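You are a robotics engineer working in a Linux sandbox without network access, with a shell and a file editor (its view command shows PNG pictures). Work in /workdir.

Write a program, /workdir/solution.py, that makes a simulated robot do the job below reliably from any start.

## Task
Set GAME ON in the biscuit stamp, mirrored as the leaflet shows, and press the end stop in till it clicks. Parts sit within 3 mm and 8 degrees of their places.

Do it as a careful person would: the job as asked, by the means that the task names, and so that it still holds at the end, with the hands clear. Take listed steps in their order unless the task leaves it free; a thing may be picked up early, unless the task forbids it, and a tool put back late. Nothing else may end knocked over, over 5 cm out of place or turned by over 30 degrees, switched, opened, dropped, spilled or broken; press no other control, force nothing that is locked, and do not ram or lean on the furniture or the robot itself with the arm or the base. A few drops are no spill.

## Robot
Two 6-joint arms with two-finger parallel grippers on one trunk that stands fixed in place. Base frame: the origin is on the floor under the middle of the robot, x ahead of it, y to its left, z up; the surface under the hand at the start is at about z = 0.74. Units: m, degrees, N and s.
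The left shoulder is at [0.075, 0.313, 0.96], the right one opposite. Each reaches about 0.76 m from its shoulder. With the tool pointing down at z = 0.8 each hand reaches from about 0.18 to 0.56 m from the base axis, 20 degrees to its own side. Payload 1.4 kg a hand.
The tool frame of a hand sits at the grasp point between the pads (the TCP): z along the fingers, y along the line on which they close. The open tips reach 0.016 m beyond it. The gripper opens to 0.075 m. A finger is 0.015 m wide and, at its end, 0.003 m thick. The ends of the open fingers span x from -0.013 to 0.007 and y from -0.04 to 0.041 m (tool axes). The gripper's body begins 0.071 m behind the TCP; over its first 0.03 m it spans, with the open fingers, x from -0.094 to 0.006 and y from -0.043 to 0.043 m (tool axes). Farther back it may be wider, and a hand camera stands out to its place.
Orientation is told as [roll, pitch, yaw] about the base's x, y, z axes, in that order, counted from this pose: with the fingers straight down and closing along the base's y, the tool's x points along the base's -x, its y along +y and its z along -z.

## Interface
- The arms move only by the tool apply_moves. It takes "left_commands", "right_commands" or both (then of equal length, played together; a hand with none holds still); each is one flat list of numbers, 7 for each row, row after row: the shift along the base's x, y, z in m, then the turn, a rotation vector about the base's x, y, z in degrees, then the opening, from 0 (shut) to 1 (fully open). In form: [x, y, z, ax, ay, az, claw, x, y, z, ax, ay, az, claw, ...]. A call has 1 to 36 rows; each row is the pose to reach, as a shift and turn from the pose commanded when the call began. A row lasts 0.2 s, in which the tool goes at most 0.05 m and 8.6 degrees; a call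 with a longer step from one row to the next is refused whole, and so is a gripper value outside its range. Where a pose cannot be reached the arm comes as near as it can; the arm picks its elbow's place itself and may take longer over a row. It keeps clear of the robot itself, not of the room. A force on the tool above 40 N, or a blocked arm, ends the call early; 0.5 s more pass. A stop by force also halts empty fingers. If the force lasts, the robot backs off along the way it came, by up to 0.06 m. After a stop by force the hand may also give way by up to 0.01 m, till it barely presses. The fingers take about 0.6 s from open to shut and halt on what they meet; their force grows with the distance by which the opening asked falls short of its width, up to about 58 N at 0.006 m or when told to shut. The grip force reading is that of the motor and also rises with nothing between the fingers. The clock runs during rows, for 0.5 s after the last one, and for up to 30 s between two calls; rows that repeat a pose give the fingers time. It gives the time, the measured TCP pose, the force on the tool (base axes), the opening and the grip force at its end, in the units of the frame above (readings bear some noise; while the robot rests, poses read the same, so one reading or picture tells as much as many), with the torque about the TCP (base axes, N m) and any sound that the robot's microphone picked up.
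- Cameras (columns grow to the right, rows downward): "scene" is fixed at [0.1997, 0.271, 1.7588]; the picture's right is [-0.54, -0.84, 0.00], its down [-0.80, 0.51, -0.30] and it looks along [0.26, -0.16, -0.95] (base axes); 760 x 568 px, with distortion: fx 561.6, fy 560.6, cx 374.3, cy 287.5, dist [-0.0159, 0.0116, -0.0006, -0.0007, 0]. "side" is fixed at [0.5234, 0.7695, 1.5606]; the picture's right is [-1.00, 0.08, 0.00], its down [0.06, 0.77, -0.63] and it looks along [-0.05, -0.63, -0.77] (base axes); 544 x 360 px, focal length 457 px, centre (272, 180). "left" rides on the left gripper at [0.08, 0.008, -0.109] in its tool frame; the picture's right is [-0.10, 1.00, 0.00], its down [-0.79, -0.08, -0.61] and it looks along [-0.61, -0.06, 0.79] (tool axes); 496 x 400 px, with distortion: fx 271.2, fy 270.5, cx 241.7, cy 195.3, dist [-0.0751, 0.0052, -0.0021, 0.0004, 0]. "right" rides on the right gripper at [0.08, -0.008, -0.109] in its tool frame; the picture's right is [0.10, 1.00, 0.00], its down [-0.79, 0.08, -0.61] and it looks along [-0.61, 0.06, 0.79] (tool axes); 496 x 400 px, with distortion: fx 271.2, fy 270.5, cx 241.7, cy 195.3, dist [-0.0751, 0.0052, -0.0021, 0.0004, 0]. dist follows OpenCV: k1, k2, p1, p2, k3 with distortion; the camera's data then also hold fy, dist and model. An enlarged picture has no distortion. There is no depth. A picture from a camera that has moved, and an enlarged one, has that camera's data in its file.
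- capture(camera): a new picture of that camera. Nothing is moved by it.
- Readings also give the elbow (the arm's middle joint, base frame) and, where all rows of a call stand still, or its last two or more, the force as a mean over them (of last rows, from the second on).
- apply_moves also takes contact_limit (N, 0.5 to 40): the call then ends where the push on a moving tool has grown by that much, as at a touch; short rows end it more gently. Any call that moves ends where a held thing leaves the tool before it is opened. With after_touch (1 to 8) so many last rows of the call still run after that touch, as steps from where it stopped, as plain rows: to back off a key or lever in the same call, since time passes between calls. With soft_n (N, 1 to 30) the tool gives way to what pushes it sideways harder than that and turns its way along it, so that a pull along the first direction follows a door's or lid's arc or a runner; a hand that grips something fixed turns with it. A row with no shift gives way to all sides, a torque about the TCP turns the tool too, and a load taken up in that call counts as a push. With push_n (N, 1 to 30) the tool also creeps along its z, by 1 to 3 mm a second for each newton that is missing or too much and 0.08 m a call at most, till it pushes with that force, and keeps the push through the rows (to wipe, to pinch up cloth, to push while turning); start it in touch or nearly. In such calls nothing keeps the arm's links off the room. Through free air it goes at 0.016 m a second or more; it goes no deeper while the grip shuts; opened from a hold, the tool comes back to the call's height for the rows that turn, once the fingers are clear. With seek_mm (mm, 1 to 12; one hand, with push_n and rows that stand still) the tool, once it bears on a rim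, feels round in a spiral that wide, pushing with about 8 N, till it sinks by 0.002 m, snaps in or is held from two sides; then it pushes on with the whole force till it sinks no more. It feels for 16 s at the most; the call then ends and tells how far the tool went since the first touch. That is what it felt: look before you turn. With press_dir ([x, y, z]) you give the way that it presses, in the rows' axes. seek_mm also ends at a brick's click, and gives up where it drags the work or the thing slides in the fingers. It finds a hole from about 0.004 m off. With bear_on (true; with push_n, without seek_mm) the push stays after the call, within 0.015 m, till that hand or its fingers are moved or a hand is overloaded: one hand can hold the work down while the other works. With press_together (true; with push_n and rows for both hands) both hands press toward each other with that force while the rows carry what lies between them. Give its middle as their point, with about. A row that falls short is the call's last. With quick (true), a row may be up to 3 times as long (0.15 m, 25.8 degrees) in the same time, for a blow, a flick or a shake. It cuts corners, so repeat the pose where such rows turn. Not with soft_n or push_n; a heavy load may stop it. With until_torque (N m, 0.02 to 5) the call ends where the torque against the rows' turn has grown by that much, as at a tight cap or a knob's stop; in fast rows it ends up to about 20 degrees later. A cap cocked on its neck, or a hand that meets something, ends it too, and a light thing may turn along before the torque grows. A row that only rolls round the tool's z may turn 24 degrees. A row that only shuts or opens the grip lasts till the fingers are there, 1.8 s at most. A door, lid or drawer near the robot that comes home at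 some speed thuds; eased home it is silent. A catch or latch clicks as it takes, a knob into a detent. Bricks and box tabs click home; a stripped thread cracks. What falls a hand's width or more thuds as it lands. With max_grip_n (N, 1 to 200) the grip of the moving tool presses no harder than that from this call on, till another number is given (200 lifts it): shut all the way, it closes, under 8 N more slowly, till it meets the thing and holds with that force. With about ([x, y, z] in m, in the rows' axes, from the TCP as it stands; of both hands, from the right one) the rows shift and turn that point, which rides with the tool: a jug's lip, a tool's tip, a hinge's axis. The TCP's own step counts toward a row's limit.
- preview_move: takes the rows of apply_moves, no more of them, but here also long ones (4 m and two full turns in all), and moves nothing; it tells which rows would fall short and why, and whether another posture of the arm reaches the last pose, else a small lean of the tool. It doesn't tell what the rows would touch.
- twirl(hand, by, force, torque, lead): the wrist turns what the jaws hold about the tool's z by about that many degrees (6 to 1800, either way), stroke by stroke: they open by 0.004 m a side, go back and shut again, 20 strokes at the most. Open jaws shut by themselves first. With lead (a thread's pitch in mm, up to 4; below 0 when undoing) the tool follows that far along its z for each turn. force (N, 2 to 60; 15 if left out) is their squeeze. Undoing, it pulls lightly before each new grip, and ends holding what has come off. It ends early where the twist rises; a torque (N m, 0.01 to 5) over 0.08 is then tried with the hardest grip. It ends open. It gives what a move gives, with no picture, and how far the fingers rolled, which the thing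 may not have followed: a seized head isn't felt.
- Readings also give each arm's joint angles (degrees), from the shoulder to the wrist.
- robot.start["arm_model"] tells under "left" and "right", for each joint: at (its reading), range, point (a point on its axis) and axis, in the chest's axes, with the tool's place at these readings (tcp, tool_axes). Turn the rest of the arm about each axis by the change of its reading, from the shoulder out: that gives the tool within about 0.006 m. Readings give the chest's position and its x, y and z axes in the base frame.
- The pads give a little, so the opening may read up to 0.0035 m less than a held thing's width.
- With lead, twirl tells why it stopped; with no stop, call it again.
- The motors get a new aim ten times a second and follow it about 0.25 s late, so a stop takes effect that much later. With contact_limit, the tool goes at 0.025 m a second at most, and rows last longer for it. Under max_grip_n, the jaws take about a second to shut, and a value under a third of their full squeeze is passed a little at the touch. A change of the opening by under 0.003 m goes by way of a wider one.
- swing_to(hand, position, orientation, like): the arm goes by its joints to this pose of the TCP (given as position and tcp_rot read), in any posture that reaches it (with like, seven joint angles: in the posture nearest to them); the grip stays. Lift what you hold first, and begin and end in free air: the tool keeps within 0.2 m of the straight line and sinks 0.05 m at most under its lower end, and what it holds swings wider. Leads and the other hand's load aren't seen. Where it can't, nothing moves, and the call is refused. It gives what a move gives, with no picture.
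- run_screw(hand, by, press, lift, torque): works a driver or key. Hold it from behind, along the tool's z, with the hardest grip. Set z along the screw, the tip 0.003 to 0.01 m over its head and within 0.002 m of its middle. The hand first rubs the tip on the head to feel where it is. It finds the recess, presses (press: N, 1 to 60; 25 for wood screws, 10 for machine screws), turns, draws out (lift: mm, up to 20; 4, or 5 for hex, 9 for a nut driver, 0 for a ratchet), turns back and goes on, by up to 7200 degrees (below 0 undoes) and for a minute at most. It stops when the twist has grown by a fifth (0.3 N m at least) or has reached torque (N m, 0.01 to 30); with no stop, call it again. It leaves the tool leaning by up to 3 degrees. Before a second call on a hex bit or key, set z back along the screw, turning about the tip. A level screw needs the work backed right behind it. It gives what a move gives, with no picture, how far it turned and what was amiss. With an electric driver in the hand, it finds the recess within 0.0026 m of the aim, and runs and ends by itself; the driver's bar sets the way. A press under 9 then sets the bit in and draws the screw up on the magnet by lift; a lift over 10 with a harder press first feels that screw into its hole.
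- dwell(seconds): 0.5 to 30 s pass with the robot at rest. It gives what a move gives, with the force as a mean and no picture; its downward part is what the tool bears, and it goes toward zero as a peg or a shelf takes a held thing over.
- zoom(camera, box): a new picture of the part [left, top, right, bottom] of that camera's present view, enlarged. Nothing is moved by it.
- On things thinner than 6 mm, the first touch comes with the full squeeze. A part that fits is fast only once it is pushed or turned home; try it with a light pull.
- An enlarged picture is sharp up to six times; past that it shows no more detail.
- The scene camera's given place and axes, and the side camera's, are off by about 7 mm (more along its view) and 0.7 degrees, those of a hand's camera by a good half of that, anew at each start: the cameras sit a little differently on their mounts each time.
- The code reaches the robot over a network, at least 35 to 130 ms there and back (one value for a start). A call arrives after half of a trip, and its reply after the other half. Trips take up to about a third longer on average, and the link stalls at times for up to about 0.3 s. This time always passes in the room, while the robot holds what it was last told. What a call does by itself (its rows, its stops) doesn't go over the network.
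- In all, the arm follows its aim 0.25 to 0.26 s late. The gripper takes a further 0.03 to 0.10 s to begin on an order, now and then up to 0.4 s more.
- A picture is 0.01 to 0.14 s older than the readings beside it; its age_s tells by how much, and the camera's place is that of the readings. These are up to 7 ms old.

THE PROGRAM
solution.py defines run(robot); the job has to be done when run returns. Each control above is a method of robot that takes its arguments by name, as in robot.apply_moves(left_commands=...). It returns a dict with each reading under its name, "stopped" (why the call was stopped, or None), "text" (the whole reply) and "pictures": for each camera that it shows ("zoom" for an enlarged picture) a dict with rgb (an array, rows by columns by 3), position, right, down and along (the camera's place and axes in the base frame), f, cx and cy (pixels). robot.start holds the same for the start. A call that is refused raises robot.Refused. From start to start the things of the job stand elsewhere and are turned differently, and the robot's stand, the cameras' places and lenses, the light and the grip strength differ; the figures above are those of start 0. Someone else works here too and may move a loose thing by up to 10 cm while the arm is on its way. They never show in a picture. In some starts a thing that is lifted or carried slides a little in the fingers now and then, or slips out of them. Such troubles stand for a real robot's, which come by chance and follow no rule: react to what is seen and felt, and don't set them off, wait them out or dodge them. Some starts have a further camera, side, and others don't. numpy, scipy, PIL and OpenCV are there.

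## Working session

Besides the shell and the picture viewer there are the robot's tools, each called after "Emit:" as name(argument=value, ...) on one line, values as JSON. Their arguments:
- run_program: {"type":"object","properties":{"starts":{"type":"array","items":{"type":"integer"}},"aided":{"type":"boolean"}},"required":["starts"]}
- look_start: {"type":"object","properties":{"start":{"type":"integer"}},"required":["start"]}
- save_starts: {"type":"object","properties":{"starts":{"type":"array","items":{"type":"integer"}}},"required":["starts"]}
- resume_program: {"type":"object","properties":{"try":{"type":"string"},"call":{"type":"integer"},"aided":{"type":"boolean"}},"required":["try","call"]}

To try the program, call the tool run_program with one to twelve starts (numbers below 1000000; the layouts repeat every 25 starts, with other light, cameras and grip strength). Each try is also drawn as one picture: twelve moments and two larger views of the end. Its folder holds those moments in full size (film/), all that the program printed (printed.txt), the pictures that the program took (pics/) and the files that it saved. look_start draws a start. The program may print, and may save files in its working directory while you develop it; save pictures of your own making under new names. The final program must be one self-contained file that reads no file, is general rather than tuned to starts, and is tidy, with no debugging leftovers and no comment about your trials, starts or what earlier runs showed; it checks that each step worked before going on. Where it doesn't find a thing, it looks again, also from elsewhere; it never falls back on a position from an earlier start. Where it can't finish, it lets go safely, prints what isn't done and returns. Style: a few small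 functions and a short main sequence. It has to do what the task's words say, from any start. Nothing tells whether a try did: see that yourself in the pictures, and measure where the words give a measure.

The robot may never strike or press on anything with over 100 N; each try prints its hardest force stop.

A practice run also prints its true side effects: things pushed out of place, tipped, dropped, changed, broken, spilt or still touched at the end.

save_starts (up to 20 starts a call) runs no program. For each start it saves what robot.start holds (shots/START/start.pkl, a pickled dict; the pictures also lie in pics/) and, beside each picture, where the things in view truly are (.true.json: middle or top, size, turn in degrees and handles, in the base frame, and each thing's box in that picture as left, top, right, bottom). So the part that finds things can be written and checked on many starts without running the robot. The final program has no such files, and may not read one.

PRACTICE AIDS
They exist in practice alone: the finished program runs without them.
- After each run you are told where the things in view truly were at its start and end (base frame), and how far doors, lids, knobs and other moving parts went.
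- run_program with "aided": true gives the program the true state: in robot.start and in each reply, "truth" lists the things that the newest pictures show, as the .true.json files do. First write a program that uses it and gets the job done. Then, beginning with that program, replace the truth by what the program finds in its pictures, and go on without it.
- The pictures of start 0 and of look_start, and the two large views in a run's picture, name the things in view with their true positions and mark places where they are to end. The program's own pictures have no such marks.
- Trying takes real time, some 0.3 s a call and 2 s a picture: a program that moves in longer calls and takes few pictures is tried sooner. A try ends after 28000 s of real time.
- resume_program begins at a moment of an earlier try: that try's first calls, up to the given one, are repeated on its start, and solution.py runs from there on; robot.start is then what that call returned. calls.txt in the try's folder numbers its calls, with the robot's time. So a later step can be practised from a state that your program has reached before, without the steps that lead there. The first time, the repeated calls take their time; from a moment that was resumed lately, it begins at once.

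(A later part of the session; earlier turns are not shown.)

```bash
cd /workdir; ls; wc -l src/*.py; cat build.sh; cat src/job.py
```

```text
b1.py
b2.py
b3.py
b4.py
b5.py
b6.py
build.sh
c1.py
c2.py
f1.py
f2.py
f3.py
fing.pkl
fing_fit.pkl
fr.npy
ins.py
k1.py
keep.pkl
lg.py
m1.py
m2.py
m3.py
m4.py
m5.py
m6.py
m7.py
mv.py
o1.txt
o2.txt
obs1.pkl
p1.py
pics
runs
shots
solution.py
solution_dev_backup.py
src
src_old
start0
t1.py
t2.py
t3.py
t4.py
t5.py
tools.py
v1.py
v2.py
v3.py
v4.py
  233 src/arm.py
   35 src/dev.py
  403 src/job.py
   30 src/kin.py
  137 src/plan.py
  216 src/see.py
  305 src/vis.py
 1359 total
#!/bin/bash
cd /workdir
if [ "$1" = final ]; then cat src/{arm,vis,see,plan,job}.py | grep -v '# dbg$' > solution.py; else cat src/{arm,vis,see,plan,job,dev}.py > solution.py; fi
python3 -c "import ast;ast.parse(open('solution.py').read())" && wc -l solution.py


# ---------------------------------------------------------------- the job

class Job:
    def __init__(self, robot):
        self.robot, self.arms = robot, [Arm(robot, hand) for hand in ("left", "right")]
        self.eyes = {arm: Camera(robot, arm.hand, arm) for arm in self.arms}
        self.fixed = [Camera(robot, name) for name in ("scene", "side") if name in robot.start["pictures"]]
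        self.stamp = self.tile = self.view = self.holder = self.grasp = None
        self.done, self.tiles, self.blocks, self.shifts, self.mishaps, self.jammed = [], {}, [], [], [], False

    def prepare(self):
        """Calibrates both hand cameras, with the fingertips in front of the table."""
        for arm in self.arms:
            for x, y in ((0.32, 0.2), (0.36, 0.26), (0.34, 0.12), (0.3, 0.3), (0.4, 0.2), (0.28, 0.15)):
                arm.swing((x, y * arm.side, 0.87))
                if self.eyes[arm].calibrate():
                    break
            else:
                raise Setback(f"the {arm.hand} fingertips were not seen")
            arm.park()
        return True

    # ------------------------------------------------------------ the table as a whole

    def shift(self, arm, T):
        """How far an arm's own measure of a place lies from the fixed camera's."""
        known = [(round(norm(place - T[:3, 3]), 2) + (who is not arm), shift)
                 for who, place, shift, sure in reversed(self.shifts) if sure or norm(place - T[:3, 3]) < 0.004]
        return min(known, key=first, default=(0, np.zeros(3)))[1]

    def expected(self, arm, T):
        return pose(T[:3, :3], T[:3, 3] + self.shift(arm, T))

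    def confirm(self, arm, T, seen):
        """Compares what a hand's camera sees with what the fixed camera showed."""
        shift = seen[:3, 3] - T[:3, 3]
        sure = norm(shift - self.shift(arm, T)) < 0.025
        self.shifts.append((arm, T[:3, 3], shift, sure))
        if not sure:
            raise Setback("something may have been moved")

    def lookouts(self):
        """The fixed cameras, then the hands' cameras from several places over the table."""
        yield from self.fixed
        for arm in self.arms:
            for x, y in ((0.36, 0.33), (0.36, 0.1), (0.46, 0.15), (0.46, 0.33)):
                arm.line(pose(turn(-10 * DEG * Y) @ DOWN, (x, y * arm.side, 0.88)), stride=0.03)
                yield self.eyes[arm]
            arm.park()

    def survey(self, name):
        """Finds the stamp, the part in work and what lies around, with the arms drawn back."""
        for arm in self.arms:
            arm.park()
        stamp = None
        for camera in self.lookouts():
            camera.capture()
            seen = find_stamp(camera, self.stamp, self.tiles) if stamp is None or not camera.arm else None
            stamp = stamp if seen is None else seen
            if stamp is not None:
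                last = in_stamp(stamp, self.tiles[name]) if name in self.tiles else self.tile
                tile = pose() if self.holder else find_tile(camera, name, stamp, self.tiles, last)
                if tile is not None:
                    break
        else:
            raise Setback("it or the stamp was not found")
        for arm in self.arms:
            arm.park()
        self.stamp, self.tile, self.view = stamp, tile, self.fixed[0].wide
        put_in = self.tiles.pop(name, None) is not None
        if in_bay(name, stamp, tile) or put_in and at_lips(stamp, tile):
            self.tiles[name] = apply(inv(stamp), tile[:3, 3])[0]
        self.blocks = stamp_blocks(stamp, len(self.done)) + loose_blocks(self.view, stamp, tile)
        note("survey", name, stamp, tile, self.blocks)  # dbg

    def strain(self, arm, T, gap):
        """How awkward a tool pose is; one that is like the pose at a setback counts as worse."""
        steps = [difference(at, T) for who, at in self.mishaps if who is arm]
        alike = sum(norm(step[:3]) < 0.09 and norm(step[3:]) < 20 * DEG for step in steps)
        return strain(arm, T, gap, self.blocks, self.shift(arm, T)) + alike

    def to_bay(self, arm, grasp):
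        """The cost of putting a part into the bay from this hold, and its pose there."""
        if grasp.rough or grasp.misses > 1 or grasp.endwise and grasp.name == "stop":
            return np.inf, None
        return min(((self.strain(arm, T @ grasp.T, grasp.width + 0.008) + 0.3 * grasp.endwise, T)
                    for T in bay_poses(grasp.name, self.stamp)), key=first)

    def to_spot(self, arm, grasp, spot):
        return 0.3 * self.strain(arm, grasp.over(spot), grasp.opening)

    def to_grip(self, arm, grasp, T):
        return self.strain(arm, T @ grasp.T, grasp.opening) + abs(grasp.skew) / (10 * DEG) + abs(grasp.lean()) / (5 * DEG)

    def ranked(self, holds, cost):
        options = [(cost(arm, grasp), arm, grasp) for arm in self.arms for grasp in holds]
        return sorted((option for option in options if option[0] < np.inf), key=first)

    def plan(self, name):
        """The arm, the grasp and where to take the part: to the bay, or to a spot where it is gripped anew."""
        starts = [(0, self.holder, self.grasp)] if self.holder else []
        for skews in ((0,), (-45, -30, -15, 0, 15, 30)):
            if not starts or starts[0][0] > 9:
                holds = grasps(name, skews, self.tile[2, 2] < 0.9)
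                starts = self.ranked(holds, lambda *way: self.to_grip(*way, self.tile))
        ends = self.ranked(grasps(name), lambda *way: self.to_bay(*way)[0])
        if not starts or not ends:
            raise Setback("it or the bay is out of reach")
        best = (np.inf,)
        for cost, arm, grasp in starts:
            more, T = self.to_bay(arm, grasp)
            best = min(best, (cost + more, arm, grasp, T), key=first)
        for spot in free_spots(self.view) if best[0] > starts[0][0] + ends[0][0] + 2 else ():
            onward = 2 + min(cost + self.to_grip(arm, grasp, spot) for cost, arm, grasp in ends[:8])
            for cost, arm, grasp in starts[:8] if onward + starts[0][0] < best[0] else ():
                best = min(best, (cost + self.to_spot(arm, grasp, spot) + onward, arm, grasp, spot), key=first)
        if best[0] == np.inf:
            raise Setback("no way was found to take it to the bay")
        note("plan", name, best[0], best[1].hand, best[2].T, best[2].skew, best[3], over_channel(self.stamp, best[3]))  # dbg
        return best[1:]

    # ------------------------------------------------------------ looking from a hand

    def held(self, arm):
        return arm.T @ inv(self.grasp.T)

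    def in_the_way(self, arm, name=None):
        """What hides things from a hand's camera."""
        return [(finger_shape(arm.gap), arm.T)] + ([(SHAPES[name], self.held(arm))] if name else [])

    def see_tile(self, arm, name, T, radius=0.0):
        """A loose tile's pose. A first look searches within radius; a later one may leave the pose as it is."""
        view = self.eyes[arm].zoom(apply(T, 0.01 * Z) + CUBE * (0.025 + radius, 0.025 + radius, 0.014))
        yaws, doubt = (np.arange(-12, 13, 4), FIRST_DOUBT) if radius else (np.zeros(1), NEXT_DOUBT)
        fingers = self.in_the_way(arm)
        score, found = search(view, SHAPES[name], T, radius or 0.01, yaws * DEG, 0.7 * MM, hidden=fingers)
        share, seen = max((fit(view, SHAPES[name], start, doubt, fingers, (5, 3, 2, 1.2, 0.8, 0.6)) for start in (found, T)), key=first)
        note("see_tile", name, share, seen, inv(arm.T) @ seen, score)  # dbg
        if share + score < (0.8 if radius else 0.3):
            raise Setback("it is not where it was seen")
        return seen if radius or share > 0.35 else T

    def see_stamp(self, arm, name, stamp, radius=0.0, whole=False):
        """The stamp's pose and the view of it, or of its bay. A first look searches within radius;
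        a later one may leave the pose as it is."""
        around = CUBE * (0.09 if whole else 0.05 + radius, 0.03 + radius, 0.012) + (0 if whole else 0.055, 0, 0.025)
        view = self.eyes[arm].zoom(np.vstack([apply(stamp, around), apply(arm.T, CUBE * 0.018 + 0.025 * Z)]))
        yaws, doubt = (np.arange(-8, 9, 2), FIRST_DOUBT) if radius else (np.arange(-2, 3, 2), NEXT_DOUBT)
        hidden = self.in_the_way(arm, name if self.holder else None)
        share, seen = track_stamp(view, stamp, radius or 0.014, yaws * DEG, doubt, self.tiles, hidden)
        note("see_stamp", share, seen)  # dbg
        if share < 0.45 and self.clear_of(arm, stamp):
            raise Setback("the stamp is not where it was seen")
        return seen if share > 0.45 else stamp, view

    def clear_of(self, arm, stamp):
        """Whether the held part, or else the fingertips, are well above the stamp's walls."""
        low = self.held(arm)[:3, 3] if self.holder else apply(arm.T, 0.016 * Z) - 0.012 * Z
        return apply(inv(stamp), low)[2] > WALL + 0.002

    def see_held(self, arm, name, view, behind=()):
        """Checks how the part sits in the fingers."""
        if arm.gap < self.grasp.width - 0.005:
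            raise Setback("it has slipped out of the fingers")
        share, T = track_held(view, name, arm.T, self.held(arm), [*self.in_the_way(arm), *behind], bool(behind))
        note("see_held", name, share, inv(arm.T) @ T, difference(inv(arm.T) @ T, inv(self.grasp.T)) / ([MM] * 3 + [DEG] * 3))  # dbg
        self.grasp.T = inv(T) @ arm.T
        if share < 0.2:
            self.grasp.misses += 1
            raise Setback("it has moved in the fingers")

    # ------------------------------------------------------------ the steps

    def pick(self, arm, name, grasp):
        T = self.expected(arm, self.tile)
        arm.line(raised(T @ grasp.T, HOVER), stride=0.03, opening=grasp.opening / arm.SPAN)
        T = self.see_tile(arm, name, T, 0.04)
        self.confirm(arm, self.tile, T)
        arm.line(raised(T @ grasp.T, 0.022))
        for _ in range(3):
            T = self.see_tile(arm, name, T)
            miss = difference(T @ grasp.T, arm.T)
            if norm(miss[:2]) < 0.003 and norm(miss[3:]) < 3 * DEG:
                break
            arm.settle(raised(T @ grasp.T, 0.017), 1.5 * MM, 3 * MM, 1.5 * DEG, tries=3)
        arm.settle(raised(T @ grasp.T, 0.008), 2 * MM, 2 * MM, 2 * DEG, tries=2)
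        arm.settle(T @ grasp.T, 2 * MM, 1.2 * MM, 2 * DEG, tries=5)
        at = inv(T) @ arm.T
        note("closing", inv(at), inv(grasp.T))  # dbg
        if norm(at[:3, 3] - grasp.T[:3, 3]) > 0.007:
            raise Setback("the fingers did not get round it")
        arm.grip(0, max_grip_n=15)
        note("gap", arm.gap / MM, grasp.width / MM)  # dbg
        if not -0.002 < arm.gap - grasp.width < (0.013 if grasp.rough else 0.0006):
            raise Setback("it was not gripped squarely")
        across = grasp.T[:3, 1]
        grasp.T[:3, 3] = at[:3, 3] - across * (across @ at[:3, 3])
        self.holder, self.grasp = arm, grasp
        arm.line(raised(arm.T, HOVER), stride=0.015)
        if not grasp.rough:
            self.see_held(arm, name, self.eyes[arm].zoom(apply(self.held(arm), CUBE * 0.025 + 0.01 * Z)))

    def let_go(self, arm):
        arm.grip(arm.gap + 0.013)
        self.holder = None
        arm.line(raised(arm.T, HOVER), stride=0.015)

    def set_down(self, arm, spot):
        T = pose(p=self.shift(arm, spot)) @ self.grasp.over(spot)
        arm.line(raised(T, HOVER))
        arm.line(raised(T, 0.012))
        arm.line(raised(T, -0.001), stride=0.003)
        self.tile = None if self.grasp.rough else spot
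        self.let_go(arm)

    def insert(self, arm, name, target):
        """Lowers the held part into the bay, steering it by the hand's camera. Once between the walls it is not lifted."""
        bay, stamp = inv(self.stamp) @ target, self.expected(arm, target) @ inv(target) @ self.stamp
        goal = lambda height: stamp @ pose(bay[:3, :3], (*bay[:2, 3], FLOOR + height)) @ self.grasp.T
        arm.line(goal(0.05))
        stamp, _ = self.see_stamp(arm, name, stamp, 0.035)
        self.confirm(arm, target, stamp @ bay)
        self.grasp.misses += 1
        arm.line(goal(0.022))
        steer = lambda height, *bounds: arm.settle(goal(height), *bounds, about=inv(self.grasp.T))
        for ease in np.linspace(1, 1.6, 12):
            stamp, view = self.see_stamp(arm, name, stamp)
            if self.clear_of(arm, stamp):
                self.see_held(arm, name, view, [(SHAPES["stamp"], stamp), *loaded(stamp, self.tiles)])
                if self.strain(arm, target @ self.grasp.T, arm.gap + 0.008) == np.inf:
                    raise Setback("it is held too low for the bay")
            miss = difference(inv(stamp) @ self.held(arm), bay)
            height = miss[2] + bay[2, 3] - FLOOR
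            note("miss", miss / ([MM] * 3 + [DEG] * 3), height / MM)  # dbg
            if height < 0.0042:
                break
            if height > 0.014:
                steer(0.0115, 0.9 * MM, 1.5 * MM, 1.5 * DEG, 4)
            elif max(abs(miss[0]) / 0.0018, abs(miss[1]) / 0.0011, norm(miss[3:]) / (3 * DEG)) < ease:
                for lower in (0.007,) if height > 0.0095 else (0.004, 0.0015):
                    steer(lower, 1 * MM, 1.2 * MM, 2 * DEG, 2)
            else:
                steer(0.011 if height > 0.007 else height, 0.7 * MM, 1.5 * MM, 1.5 * DEG, 3)
        if apply(inv(stamp), self.held(arm)[:3, 3])[2] > WALL - 0.0012:
            raise Setback("it did not go into the bay")
        self.tiles[name] = bay[0, 3]
        self.let_go(arm)

    def come_over(self, arm, name, T):
        """Brings the shut fingers high over a pose at the stamp, and gives the stamp as seen from there."""
        x = self.tiles[name]
        place = in_stamp(self.stamp, x)
        shift = pose(p=self.shift(arm, place))
        arm.line(raised(shift @ T, 0.045), stride=0.03, opening=0)
        stamp, _ = self.see_stamp(arm, name, shift @ self.stamp, 0.035, whole=True)
        self.confirm(arm, place, in_stamp(stamp, x))
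        return stamp

    def slider(self, begin, end):
        """The arm and the tool's orientation for a push along the channel."""
        options = []
        for arm in self.arms:
            for R in leanings(arm, in_stamp(self.stamp, (begin + end) / 2)[:3, 3]):
                slope = pusher(R, self.stamp)[1]
                cost = sum(self.strain(arm, push_pose(R, self.stamp, x), 0) for x in (begin, end - 0.002))
                options.append((cost + 2 * (slope / (25 * DEG)) ** 2, arm, R))
        cost, arm, R = min(options, key=first)
        note("slide", cost, arm.hand, R, begin, pusher(R, self.stamp)[1] / DEG)  # dbg
        if cost == np.inf:
            raise Setback("no way was found to slide it")
        return arm, R

    def slide(self, name):
        """Pushes a tile along the channel to its place with the shut fingertips, and stops if the stamp goes along.
        A run-up in short steps takes up the play in the joints."""
        begin, end = self.tiles[name], slot(name)
        arm, R = self.slider(begin + 0.022, end)
        goal = lambda x, height=0.0: raised(push_pose(R, stamp, x), height + 0.0025 * ramp(x, 0.05, 0.06))
        look = lambda: self.see_stamp(arm, name, stamp, whole=True)[0]
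        stamp = self.come_over(arm, name, push_pose(R, self.stamp, begin + 0.022))
        arm.line(goal(begin + 0.022, 0.016))
        stamp = look()
        for height in (0.007, 0):
            arm.settle(goal(begin + 0.022, height), 3 * MM, 2 * MM, 2 * DEG, tries=2)
        for x in begin + np.array([0.018, 0.014, 0.01]):
            arm.line(goal(x), lead=1)
        stamp = before = look()
        note("run-up", difference(arm.T, goal(x)) / ([MM] * 3 + [DEG] * 3))  # dbg
        arm.settle(goal(x), 4 * MM, 2.5 * MM, 3 * DEG, tries=2)
        for x in [x for x in begin - np.array([-5, 1, 8, 16, 45, 80, 115]) * MM if x > end + 0.01] + [end + 0.006]:
            arm.line(goal(x), stride=0.005, lead=1)
            self.tiles[name] = min(x, begin)
            stamp = look() if x < begin - 0.005 else stamp
            note("pushed", x / MM, difference(arm.T, goal(x)) / ([MM] * 3 + [DEG] * 3), arm.force, apply(inv(before), stamp[:3, 3]) / MM)  # dbg
            if apply(inv(before), stamp[:3, 3])[0] < -0.009:
                self.jammed = True
                arm.line(raised(arm.T, HOVER), stride=0.01, lead=1)
                raise Setback("it jams in the channel")
        arm.line(goal(end - 0.0005), stride=0.004, lead=1)
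        for _ in range(3):
            if difference(goal(end), arm.T)[:3] @ stamp[:3, 0] > -0.3 * MM:
                break
            arm.settle(goal(end - 0.001), 0.6 * MM, 2 * MM, 3 * DEG, tries=1)
        note("pushed home", difference(arm.T, goal(end))[:3] @ stamp[:3, :3] / MM, arm.force)  # dbg
        self.tiles[name] = end
        arm.line(goal(end + 0.006, 0.004), goal(end + 0.006, HOVER), stride=0.01, lead=1)

    def press(self, name, forces):
        """Presses a part down with the shut fingertips, harder each time, till a click is heard."""
        x = self.tiles[name]
        cost, arm, R = min(((self.strain(arm, press_pose(R, self.stamp, x), 0) + abs(R[2, 1]), arm, R)
                            for arm in self.arms for R in leanings(arm, self.tile[:3, 3])), key=first)
        note("press", cost, arm.hand, R)  # dbg
        if cost == np.inf:
            raise Setback("no way was found to press it")
        stamp = self.come_over(arm, name, press_pose(R, self.stamp, x))
        arm.line(raised(press_pose(R, stamp, x), 0.015))
        for height in (0.007, 0.004):
            stamp, _ = self.see_stamp(arm, name, stamp, whole=x < 0.05)
            arm.settle(raised(press_pose(R, stamp, x), height), 1.5 * MM, 1.5 * MM, 2 * DEG, tries=3)
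        for force in forces:
            if not self.clicked():
                arm.press(force)

    def clicked(self):
        return any(arm.heard & {"snap", "click"} for arm in self.arms)

    def advance(self, name):
        """Looks how a part stands and takes the next step with it. Tells whether it is home."""
        self.survey(name)
        note("off", name, difference(inv(self.stamp) @ self.tile, in_stamp(pose(), slot(name))) / ([MM] * 3 + [DEG] * 3))  # dbg
        if name == "stop" and self.clicked() and over_channel(self.stamp, self.tile):
            return True
        if name not in self.tiles:
            arm, grasp, target = self.plan(name)
            if not self.holder:
                self.pick(arm, name, grasp)
            for each in self.arms:
                each.heard.clear()
            if over_channel(self.stamp, target):
                self.insert(arm, name, target)
            else:
                self.set_down(arm, target)
        elif name == "stop":
            self.press(name, (5, 10, 18, 28))
        elif self.tiles[name] < slot(name) + (0.0015 if name == "G" else 0.0025):
            return True
        elif self.jammed:
            self.jammed = False
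            self.press(name, (4,))
        else:
            self.slide(name)
        return False

    def recover(self):
        """After a setback, opens a hand that has lost or missed its part."""
        if self.holder and self.holder.gap < 0.012:
            self.holder = self.tile = None
        for arm in self.arms:
            if arm is not self.holder and arm.opening == 0 and arm.gap > 0.005:
                arm.grip(arm.gap + 0.01)

    def attempt(self, what, step, *arguments):
        """Takes a step and gives its result; after a setback it tells so and gives None."""
        try:
            return step(*arguments)
        except (Setback, self.robot.Refused) as setback:
            print(f"{what}: {setback}")
            note("SETBACK", what, str(setback))  # dbg
            self.mishaps += [(arm, arm.T) for arm in self.arms if arm.T[2, 3] < 0.87]
            self.recover()

    def set_part(self, name):
        """Works on a part till it is home, and tells whether it is."""
        self.tile = None
        if any(self.attempt(name, self.advance, name) for _ in range(16)):
            self.tiles[name] = slot(name)
            self.done.append(name)
        return name in self.done

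    def put_down(self):
        if self.holder:
            self.set_down(self.holder, min(free_spots(self.view), key=lambda spot: self.to_spot(self.holder, self.grasp, spot)))

    def finish(self):
        """Puts down what is still held and draws both hands back."""
        for _ in range(3):
            self.attempt("letting go", self.put_down)
        for arm in self.arms:
            self.attempt("drawing back", arm.park)


def run(robot):
    job = Job(robot)
    if job.attempt("start", job.prepare):
        for name in ORDER:
            if not job.set_part(name):
                break
    job.finish()
    missing = ORDER[len(job.done):]
    print("Not done: " + ", ".join(missing) if missing else "GAME ON is set and the end stop has clicked in.")
```

```bash
cd /workdir; cat src/see.py src/plan.py
```

```text
# ---------------------------------------------------------------- finding the parts

TABLE, FLOOR, WALL = 0.74, 0.017, 0.0244
GRID = np.stack([*np.meshgrid(np.arange(0.24, 0.74, 0.002), np.arange(-0.54, 0.54, 0.002))], -1)
GRID = np.dstack([GRID, np.full(GRID.shape[:2], TABLE + 0.014)])
CUBE = np.array(list(itertools.product((-1, 1), repeat=3)))
FIXED_DOUBT = np.array([0.02, 0.02, 0.02, 0.7 * DEG, 0.7 * DEG, 10 * DEG])
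FALLEN_DOUBT = np.array([0.02, 0.02, 0.003, 5 * DEG, 5 * DEG, 10 * DEG])
FIRST_DOUBT = np.array([0.01, 0.01, 0.01, 2.5 * DEG, 2.5 * DEG, 6 * DEG])
NEXT_DOUBT = np.array([0.004, 0.004, 0.0025, 0.8 * DEG, 0.8 * DEG, 2 * DEG])
SYMMETRIC = ("N", "O", "blank", "stop")


def slot(name):
    """Where a part ends up along the stamp."""
    return 0.071 if name == "stop" else -0.074 + 0.02 * ORDER.index(name)


def in_stamp(stamp, x, height=0.0):
    return stamp @ pose(p=(x, 0, FLOOR + height))


def rested(name, spot, R):
    """The pose of a tile that is turned over by R and lies on a spot."""
    lowest = (corners_of(SHAPES[name]) @ R[2]).min()
    return spot @ pose(R, (*-0.01 * R[:2, 2], -lowest))


def over_channel(stamp, T):
    x, y, _ = apply(inv(stamp), T[:3, 3])
    return abs(x) < 0.092 and abs(y) < 0.022


def at_lips(stamp, T):
    """Whether a part is at the stretch of the channel that can be entered only through the bay."""
    return over_channel(stamp, T) and apply(inv(stamp), T[:3, 3])[0] < 0.064


def in_bay(name, stamp, T):
    """Whether a part stands on the bay's floor, the right way round."""
    at = inv(stamp) @ T
    along = abs(at[0, 0]) if name in SYMMETRIC else at[0, 0]
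    return np.all(np.abs(at[:3, 3] - (0.071, 0, FLOOR)) < (0.007, 0.0035, 0.0045)) and min(along, at[2, 2]) > 0.985


class Camera:
    """A fixed camera, or one that rides on an arm."""

    def __init__(self, robot, name, arm=None):
        self.robot, self.name, self.arm = robot, name, arm
        self.wide = View(robot.start["pictures"][name])
        self.mount = inv(arm.T) @ self.wide.T if arm else None

    def place(self):
        return self.arm.T @ self.mount if self.arm else self.wide.T

    def capture(self):
        self.wide = View(self.robot.capture(camera=self.name)["pictures"][self.name], self.place(), self.wide)
        return self.wide

    def zoom(self, points):
        """An enlarged picture that holds these points."""
        self.wide.T, size = self.place(), np.array(self.wide.rgb.shape[1::-1])
        pixels = np.clip(self.wide.project(points), 0, size)
        half = size * np.clip(np.max(np.ptp(pixels, axis=0) / size) / 2, 1 / 12, 0.5)
        centre = np.clip((pixels.min(0) + pixels.max(0)) / 2, half, size - half)
        reply = self.robot.zoom(camera=self.name, box=[int(round(v)) for v in (*centre - half, *centre + half)])
        return View(reply["pictures"]["zoom"], self.place(), self.wide)

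    def level(self, stamp):
        """Shifts a fixed camera along its view till the stamp stands on the table, and gives the stamp's pose."""
        along = self.wide.T[:3, 2]
        step = np.r_[along * (TABLE - stamp[2, 3]) / along[2] * (self.arm is None), 0, 0, 0]
        self.wide.T = moved(self.wide.T, step)
        return moved(stamp, step)

    def calibrate(self):
        """Corrects where a hand's camera sits, by the open fingertips in its picture."""
        tips, shanks = finger_shape(Arm.SPAN, [TIP]), finger_shape(Arm.SPAN, [SHANK])
        view = self.zoom(apply(self.arm.T, CUBE * (0.01, 0.05, 0.015)))
        view.T, T, share = self.mount, np.eye(4), 0
        for reaches in ((9, 7, 5, 4, 3), (3, 2, 1.2), (0.8, 0.6, 0.6)):
            share, T = fit(view, tips, T, np.repeat([0.005, 0.4 * DEG], 3), [(shanks, T)], reaches, np.eye(4))
        note("calibrate", self.name, share, T[:3, 3] / MM)  # dbg
        if share > 0.52:
            self.mount = inv(T) @ self.mount
        return share > 0.52


def blobs(view, paint):
    """Places on the table that show a tile's worth of a paint, the clearest first."""
    mask = view.likeness(view.sample(view.project(GRID)), paint).astype(np.float32)
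    strength = cv2.GaussianBlur(mask, (0, 0), 4) - 1.3 * cv2.blur(mask, (35, 35))
    peaks = (strength == cv2.dilate(strength, np.ones((15, 15)))) & (strength > 0.1)
    return GRID[peaks][np.argsort(-strength[peaks])] - 0.014 * Z


def loaded(stamp, tiles):
    """The shapes of the tiles in the stamp; tiles tells where along it each one stands."""
    return [(SHAPES[name], in_stamp(stamp, x, 0.004 * (name == "stop"))) for name, x in tiles.items()]


def track_stamp(view, guess, radius, yaws, doubt, tiles, hidden=()):
    """The best fit of the stamp within a radius and some turns of a guess."""
    def refine(T, *stages):
        prior = T
        for reaches in stages:
            share, T = fit(view, SHAPES["stamp"], T, doubt, [*loaded(T, tiles), *hidden], reaches, prior)
        return share - min(0.02 * (difference(T, guess)[2] / doubt[2]) ** 2, 0.2), T

    best = refine(guess, (3, 2, 1.2, 0.8, 0.6))
    if best[0] < 0.8:
        riders = [([box((-10, 10), (-11, 11), (7, 19), name)], in_stamp(pose(), x)) for name, x in tiles.items()]
        _, T = search(view, SHAPES["stamp"], guess, radius, yaws, 1.5 * MM, riders, hidden)
        for x in (0, -7, 7, -14, 14):
            if best[0] < 0.77:
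                best = max(best, refine(T @ pose(p=x * MM * X), (7, 5, 4, 3), (2, 1.2, 0.8, 0.6)), key=first)
    return best


def bay_ahead(view, stamp):
    """How much more the lips over an empty channel break off toward x than at the other end."""
    xs = np.arange(-76, 77, 2) * MM
    lips = np.array([[(x, y, WALL) for x in xs] for y in (-0.0135, 0.0135)])
    shade = np.nan_to_num(view.sample(view.project(apply(stamp, lips))).mean(-1))
    change = np.minimum(np.abs(shade / (np.median(shade, axis=1)[:, None] + 1e-6) - 1), 1)
    return change[:, xs > 0.06].mean() - change[:, xs < -0.06].mean()


def find_stamp(camera, before, tiles):
    """The stamp's pose, or None. Its ends are told apart by the bay, and later by how it lay before."""
    def look(guess, ends):
        view = camera.zoom(apply(guess, CUBE * (0.11, 0.036, 0.02) + 0.018 * Z))
        yaw = np.arctan2(guess[1, 0], guess[0, 0])
        fits = [track_stamp(view, pose(turn((yaw + end) * Z), guess[:3, 3]), 0.012, np.arange(-6, 7, 1.5) * DEG, FIXED_DOUBT, tiles)
                for end in ends]
        note("stamp", camera.name, [f[0] for f in fits], [bay_ahead(view, f[1]) for f in fits])  # dbg
        return max([fit for fit in fits if before is not None or bay_ahead(view, fit[1]) > 0.1], key=first, default=(0, None))

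    share, T = (0, None) if before is None else look(before, [0])
    if share < 0.7:
        _, guess = search(camera.wide, SHAPES["stamp"], pose(p=(0.46, 0, TABLE)), 0.27, np.arange(0, 180, 5) * DEG, 2.5 * MM)
        ends = [0, np.pi] if before is None else [np.pi * (guess[:3, 0] @ before[:3, 0] < 0)]
        share, T = max((share, T), look(guess, ends), key=first)
    return camera.level(T) if share > 0.5 else None


def match_tile(view, name, guess, doubt, others, known=False):
    """How well a tile lying near a guess matches a view, and its pose. A known turn is favoured."""
    def match(T, radius, yaw):
        score, T = search(view, SHAPES[name], T, radius, (yaw + np.arange(-8, 9, 4)) * DEG, 0.6 * MM)
        share, T = fit(view, SHAPES[name], T, doubt, others)
        return score + share, T

    score, T = match(guess, 0.012, 0) if known else (0, guess)
    if score > 1.2:
        return score + 0.4, T
    _, found = search(view, SHAPES[name], guess, 0.012, np.arange(0, 360, 7.5) * DEG, 0.6 * MM)
    yaws = range(0, 180 if name in SYMMETRIC and guess[2, 2] > 0.9 else 360, 90)
    return max([(score + 0.4, T)] + [match(found, 0.006, yaw) for yaw in yaws], key=first)


def match_fallen(view, name, place, stamp, others):
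    """The best match of a tile that has fallen over near a place, or onto the stamp."""
    turns = [turn(90 * DEG * Y), turn((119 if name == "stop" else 105) * DEG * X), turn(np.pi * Y)]
    spot = pose(p=view.on_level(place + 0.014 * Z, stamp[2, 3] + WALL + 0.014) - 0.014 * Z)
    if over_channel(stamp, spot):
        guesses = [rested(name, spot, R) for R in (np.eye(3), *turns)]
    else:
        guesses = [rested(name, pose(p=place), R) for R in turns]
    score, T = max((match_tile(view, name, guess, FALLEN_DOUBT, others) for guess in guesses), key=first)
    return score - 0.15, T


def find_tile(camera, name, stamp, tiles, last):
    """A tile's pose, on the table or in the stamp, or None. It is looked for first where it was left."""
    others = [(SHAPES["stamp"], stamp), *loaded(stamp, {other: x for other, x in tiles.items() if other != name})]
    guesses = [] if last is None else [last]
    for place in blobs(camera.wide, name)[:5]:
        inside, on_top = (pose(stamp[:3, :3], camera.wide.on_level(place + 0.014 * Z, stamp[2, 3] + 0.014 + height) - 0.014 * Z)
                          for height in (FLOOR, WALL))
        guess = pose(p=place) if not over_channel(stamp, inside) else on_top if at_lips(stamp, inside) and name not in tiles else inside
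        guesses += [guess] * (last is None or norm((guess - last)[:2, 3]) > 0.008)
    best, looks = (0.9, None), []
    for guess in guesses:
        doubt = FIXED_DOUBT * (1, 1, 0.05 if over_channel(stamp, guess) else 0.2, 1, 1, 1)
        known = guess is last or name in tiles and over_channel(stamp, guess)
        view = camera.zoom(apply(guess, CUBE * 0.03))
        match = match_tile(view, name, guess, doubt, others, known)
        note("tile", camera.name, name, *match)  # dbg
        best = max(best, match, key=first)
        looks.append((view, view.on_level(guess[:3, 3] + 0.014 * Z, TABLE + 0.014) - 0.014 * Z))
        if best[0] > 1.3:
            looks = looks[-1:] * bool(best[0] < 1.6)
            break
    for view, place in looks:
        match = match_fallen(view, name, place, stamp, others)
        note("fallen", camera.name, name, *match)  # dbg
        best = max(best, match, key=first)
    return best[1]


def track_held(view, name, tool, T, others, settled):
    """The share of a held tile's edges that are met, and its pose: T, unless a free fit is clearly better."""
    axes = np.kron(np.eye(2), tool[:3, :3])
    doubt = lambda slide, spin: axes @ np.diag(np.square([slide, 0.3 * MM, slide, 0.4 * DEG, spin, 0.4 * DEG])) @ axes.T
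    share, near = fit(view, SHAPES[name], T, doubt(0.1 * MM, 0.2 * DEG) if settled else doubt(1 * MM, 1 * DEG), others,
                      (0.6,) if settled else (3, 2, 1.2, 0.8, 0.6))
    best = (share + 0.2, share, T if settled else near)
    for spin in (0, -15, 15) if share < 0.6 else ():
        start = moved(T, np.r_[0, 0, 0, spin * DEG * tool[:3, 1]])
        share, far = fit(view, SHAPES[name], start, doubt(3 * MM, 8 * DEG), others, (7, 5, 4, 3, 2, 1.2, 0.8, 0.6))
        best = max(best, (share * (share > 0.55), share, far), key=first)
    return best[1:]


# ---------------------------------------------------------------- choosing grasps

HOVER, LIFTED, TRUNK = 0.055, 0.0108, 0.162
FINGER_POINTS = np.vstack([TIP] + [TIP[[0, 1, 3, 4]] * (1 - k) + TIP[5:] * k for k in (0.2, 0.4, 0.7)]
                          + [SHANK[:4] * (1 - k) + SHANK[4:] * k for k in (0.2, 0.5)]) * MM
LATTICE = np.array(list(itertools.product((-1, 0, 1), repeat=3)))
BODY_POINTS = np.vstack([LATTICE * (15, 22, 15) @ turn(37 * DEG * Y) + (87, 0, -118),
                         LATTICE * (52, 46, 15) + (-44, 0, -84),
                         LATTICE * (52, 75, 25) + (-44, 0, -126)]) * MM


def hand_points(gap):
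    finger = FINGER_POINTS + gap / 2 * Y
    return np.vstack([finger, finger * (1, -1, 1), BODY_POINTS])


def stamp_blocks(stamp, count):
    """The stamp with so many tiles in it, as blocks: a pose, half sizes, a height and a rounding."""
    row = in_stamp(stamp, -0.084 + 0.01 * count)
    return [(stamp, (0.089, 0.021), WALL, 0), (stamp, (0.1, 0.026), 0.014, 0),
            (in_stamp(stamp, -0.0865), (0.0025, 0.021), 0.015, 0), (row, (0.01 * count, 0.011), 0.021 if count else 0, 0)]


def loose_blocks(view, stamp, tile):
    """The other tiles on the table, as round blocks."""
    places = [place for paint in (*ORDER, "teal", "wood") for place in blobs(view, paint)[:3]]
    return [(pose(p=place), (0, 0), 0.025, 0.017) for place in places
            if norm(place[:2] - tile[:2, 3]) > 0.02 and np.any(np.abs(apply(inv(stamp), place)[:2]) > (0.115, 0.042))]


def clearance(points, blocks):
    least = points[:, 2].min() - TABLE
    for T, half, height, rounding in blocks:
        p = apply(inv(T), points)
        beside = np.linalg.norm(np.maximum(np.abs(p[:, :2]) - half, 0), axis=1) - rounding
        least = min(least, np.maximum(beside, p[:, 2] - height).min())
    return least


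def strain(arm, T, gap, blocks, shift):
    """How awkward a tool pose is, by tilt, joint limits and nearness to things; inf where it won't do."""
    joints = [arm.inverse(moved(T, np.r_[shift + height * Z, 0, 0, 0]), 2 * DEG) for height in (0, HOVER)]
    if joints[0] is None or joints[1] is None or T[1, 3] * arm.side < -0.17:
        return np.inf
    room = np.minimum(joints - arm.LOW, arm.HIGH - joints).min(0)
    points = apply(T, hand_points(gap))
    free = clearance(points, [block for block in blocks if norm(block[0][:3, 3] - T[:3, 3]) < 0.3])
    ahead = np.max(points[:, 0] - 0.45 * (points[:, 2] - TABLE)) - max(0.61, T[0, 3] + 0.015)
    aside = np.abs(points[:, 1]).max() - max(0.45, abs(T[1, 3]) + 0.06)
    behind = TRUNK - points[:, 0].min() - shift[0]
    if free < 0.0015 or ahead > 0.01 or behind > 0:
        return np.inf
    tilt = np.arccos(min(-T[2, 2], 1))
    return ((tilt / (30 * DEG)) ** 2 + 5 * ramp(tilt, 33 * DEG, 50 * DEG) + 3 * np.sum(ramp(room, 25 * DEG, 0) ** 2)
            + ramp(free, 0.008, 0) ** 2 + 3 * ramp(ahead, -0.01, 0.01) + 5 * ramp(aside, 0, 0.04)
            + 5 * ramp(behind, -0.035, 0))


class Grasp:
    """A hold on two sides of a tile: the tool's pose in the tile's frame, and the width between the pads.
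    A rough one, askew or on a fallen tile, serves only to bring the tile to a better spot."""

    def __init__(self, name, quarter, tilt, skew=0.0, fallen=False):
        R = turn((quarter * np.pi / 2 + skew) * Z) @ turn(-tilt * Y) @ DOWN
        pad = R @ (0.001, 0, 0.014 if fallen else 0.011)
        self.T = pose(R, (-pad[0], -pad[1], 0.0115 - pad[2] if fallen else LIFTED - (TIP @ R[2]).min() * MM))
        self.name, self.endwise, self.skew, self.rough, self.misses = name, quarter % 2 == 1, skew, fallen or skew != 0, 0
        self.width = ((0.0178, 0.024) if name == "stop" else (0.022, 0.02))[quarter % 2]
        self.opening = (0.03 if fallen and not self.endwise else self.width) + 0.014 + 0.02 * abs(np.sin(skew))

    def lean(self):
        """How far the tile must lean when it is set down from this hold."""
        tilt = np.arctan2(-self.T[2, 0], -self.T[2, 2])
        return tilt - np.clip(tilt, -25 * DEG, 50 * DEG)

    def over(self, spot):
        """The tool's pose for setting the tile down on a spot."""
        return rested(self.name, spot, turn(self.lean() * self.T[:3, 1])) @ self.T


def grasps(name, skews=(0,), fallen=False):
    return [Grasp(name, quarter, tilt * DEG, skew * DEG, fallen) for quarter in range(4) for skew in skews
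            for tilt in (range(-180, 180, 10) if fallen else range(-15, 56, 5))]


def bay_poses(name, stamp):
    """The poses in which a part may go into the bay."""
    T = in_stamp(stamp, 0.0712 if name == "stop" else 0.0703, 0.0035)
    return [T, T @ pose(turn(np.pi * Z))] if name in SYMMETRIC else [T]


def free_spots(view):
    """Poses on bare places of the table, in easy reach of both arms."""
    rgb = view.sample(view.project(GRID - 0.014 * Z))
    bare = (view.likeness(rgb, "table") + view.likeness(rgb, "wood") > 0.5).astype(np.uint8)
    room = cv2.distanceTransform(cv2.medianBlur(bare, 3), cv2.DIST_L2, 3)[::5, ::5].ravel() * 0.002
    places = GRID[::5, ::5].reshape(-1, 3) - 0.014 * Z
    rank = np.linalg.norm(places[:, :2] - (0.35, 0), axis=1) - 2 * np.minimum(room, 0.06)
    spots = []
    for place in places[np.argsort(np.where((room > 0.03) & (places[:, 0] > 0.29), rank, np.inf))[:600]]:
        if all(norm(place - other) > 0.08 for other in spots):
            spots.append(place)
    return [pose(turn(yaw * DEG * Z), spot) for spot in spots[:6] for yaw in range(0, 360, 20)]


def pusher(R, stamp):
    """For shut fingers turned by R: the TCP's offset from the middle of the pushed tile's rear foot edge,
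    and the slope of the finger where it meets the tile."""
    tips = np.vstack([TIP, TIP * (1, -1, 1)]) * MM @ (stamp[:3, :3].T @ R).T
    lift = 0.0105 - tips[:, 2].min()
    shares = np.linspace(0, 1, 41)[:, None, None, None]
    points = (tips[:, None] * shares + tips[None] * (1 - shares)).reshape(-1, 3) + lift * Z
    low, high = (points[points[:, 2] < top] for top in (0.015, 0.018))
    touching = high[high[:, 0] < high[:, 0].min() + 0.3 * MM]
    offset = np.array([-high[:, 0].min(), -touching[:, 1].mean(), lift])
    return offset, np.arctan2(low[:, 0].min() - high[:, 0].min(), 0.003)


def push_pose(R, stamp, x):
    """The pose in which shut fingers turned by R touch the back of a tile at x in the channel."""
    return pose(R, apply(stamp, pusher(R, stamp)[0] + (x + 0.01, 0, FLOOR)))


def press_pose(R, stamp, x):
    """The pose in which shut fingers turned by R touch the top of a part at x in the channel."""
    tips = np.vstack([TIP, TIP * (1, -1, 1)]) * MM @ R.T
    lowest = tips[tips[:, 2] < tips[:, 2].min() + 1 * MM]
    return pose(R, in_stamp(stamp, x, 0.021)[:3, 3] - lowest.mean(0))


def leanings(arm, place):
    """Tool orientations that lean away from an arm's base, with any roll."""
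    heading = np.arctan2(*(place - arm.base)[1::-1])
    return [turn(heading * Z) @ turn(-tilt * DEG * Y) @ turn(roll * DEG * Z) @ DOWN
            for tilt in range(0, 56, 5) for roll in range(-90, 91, 15)]
```

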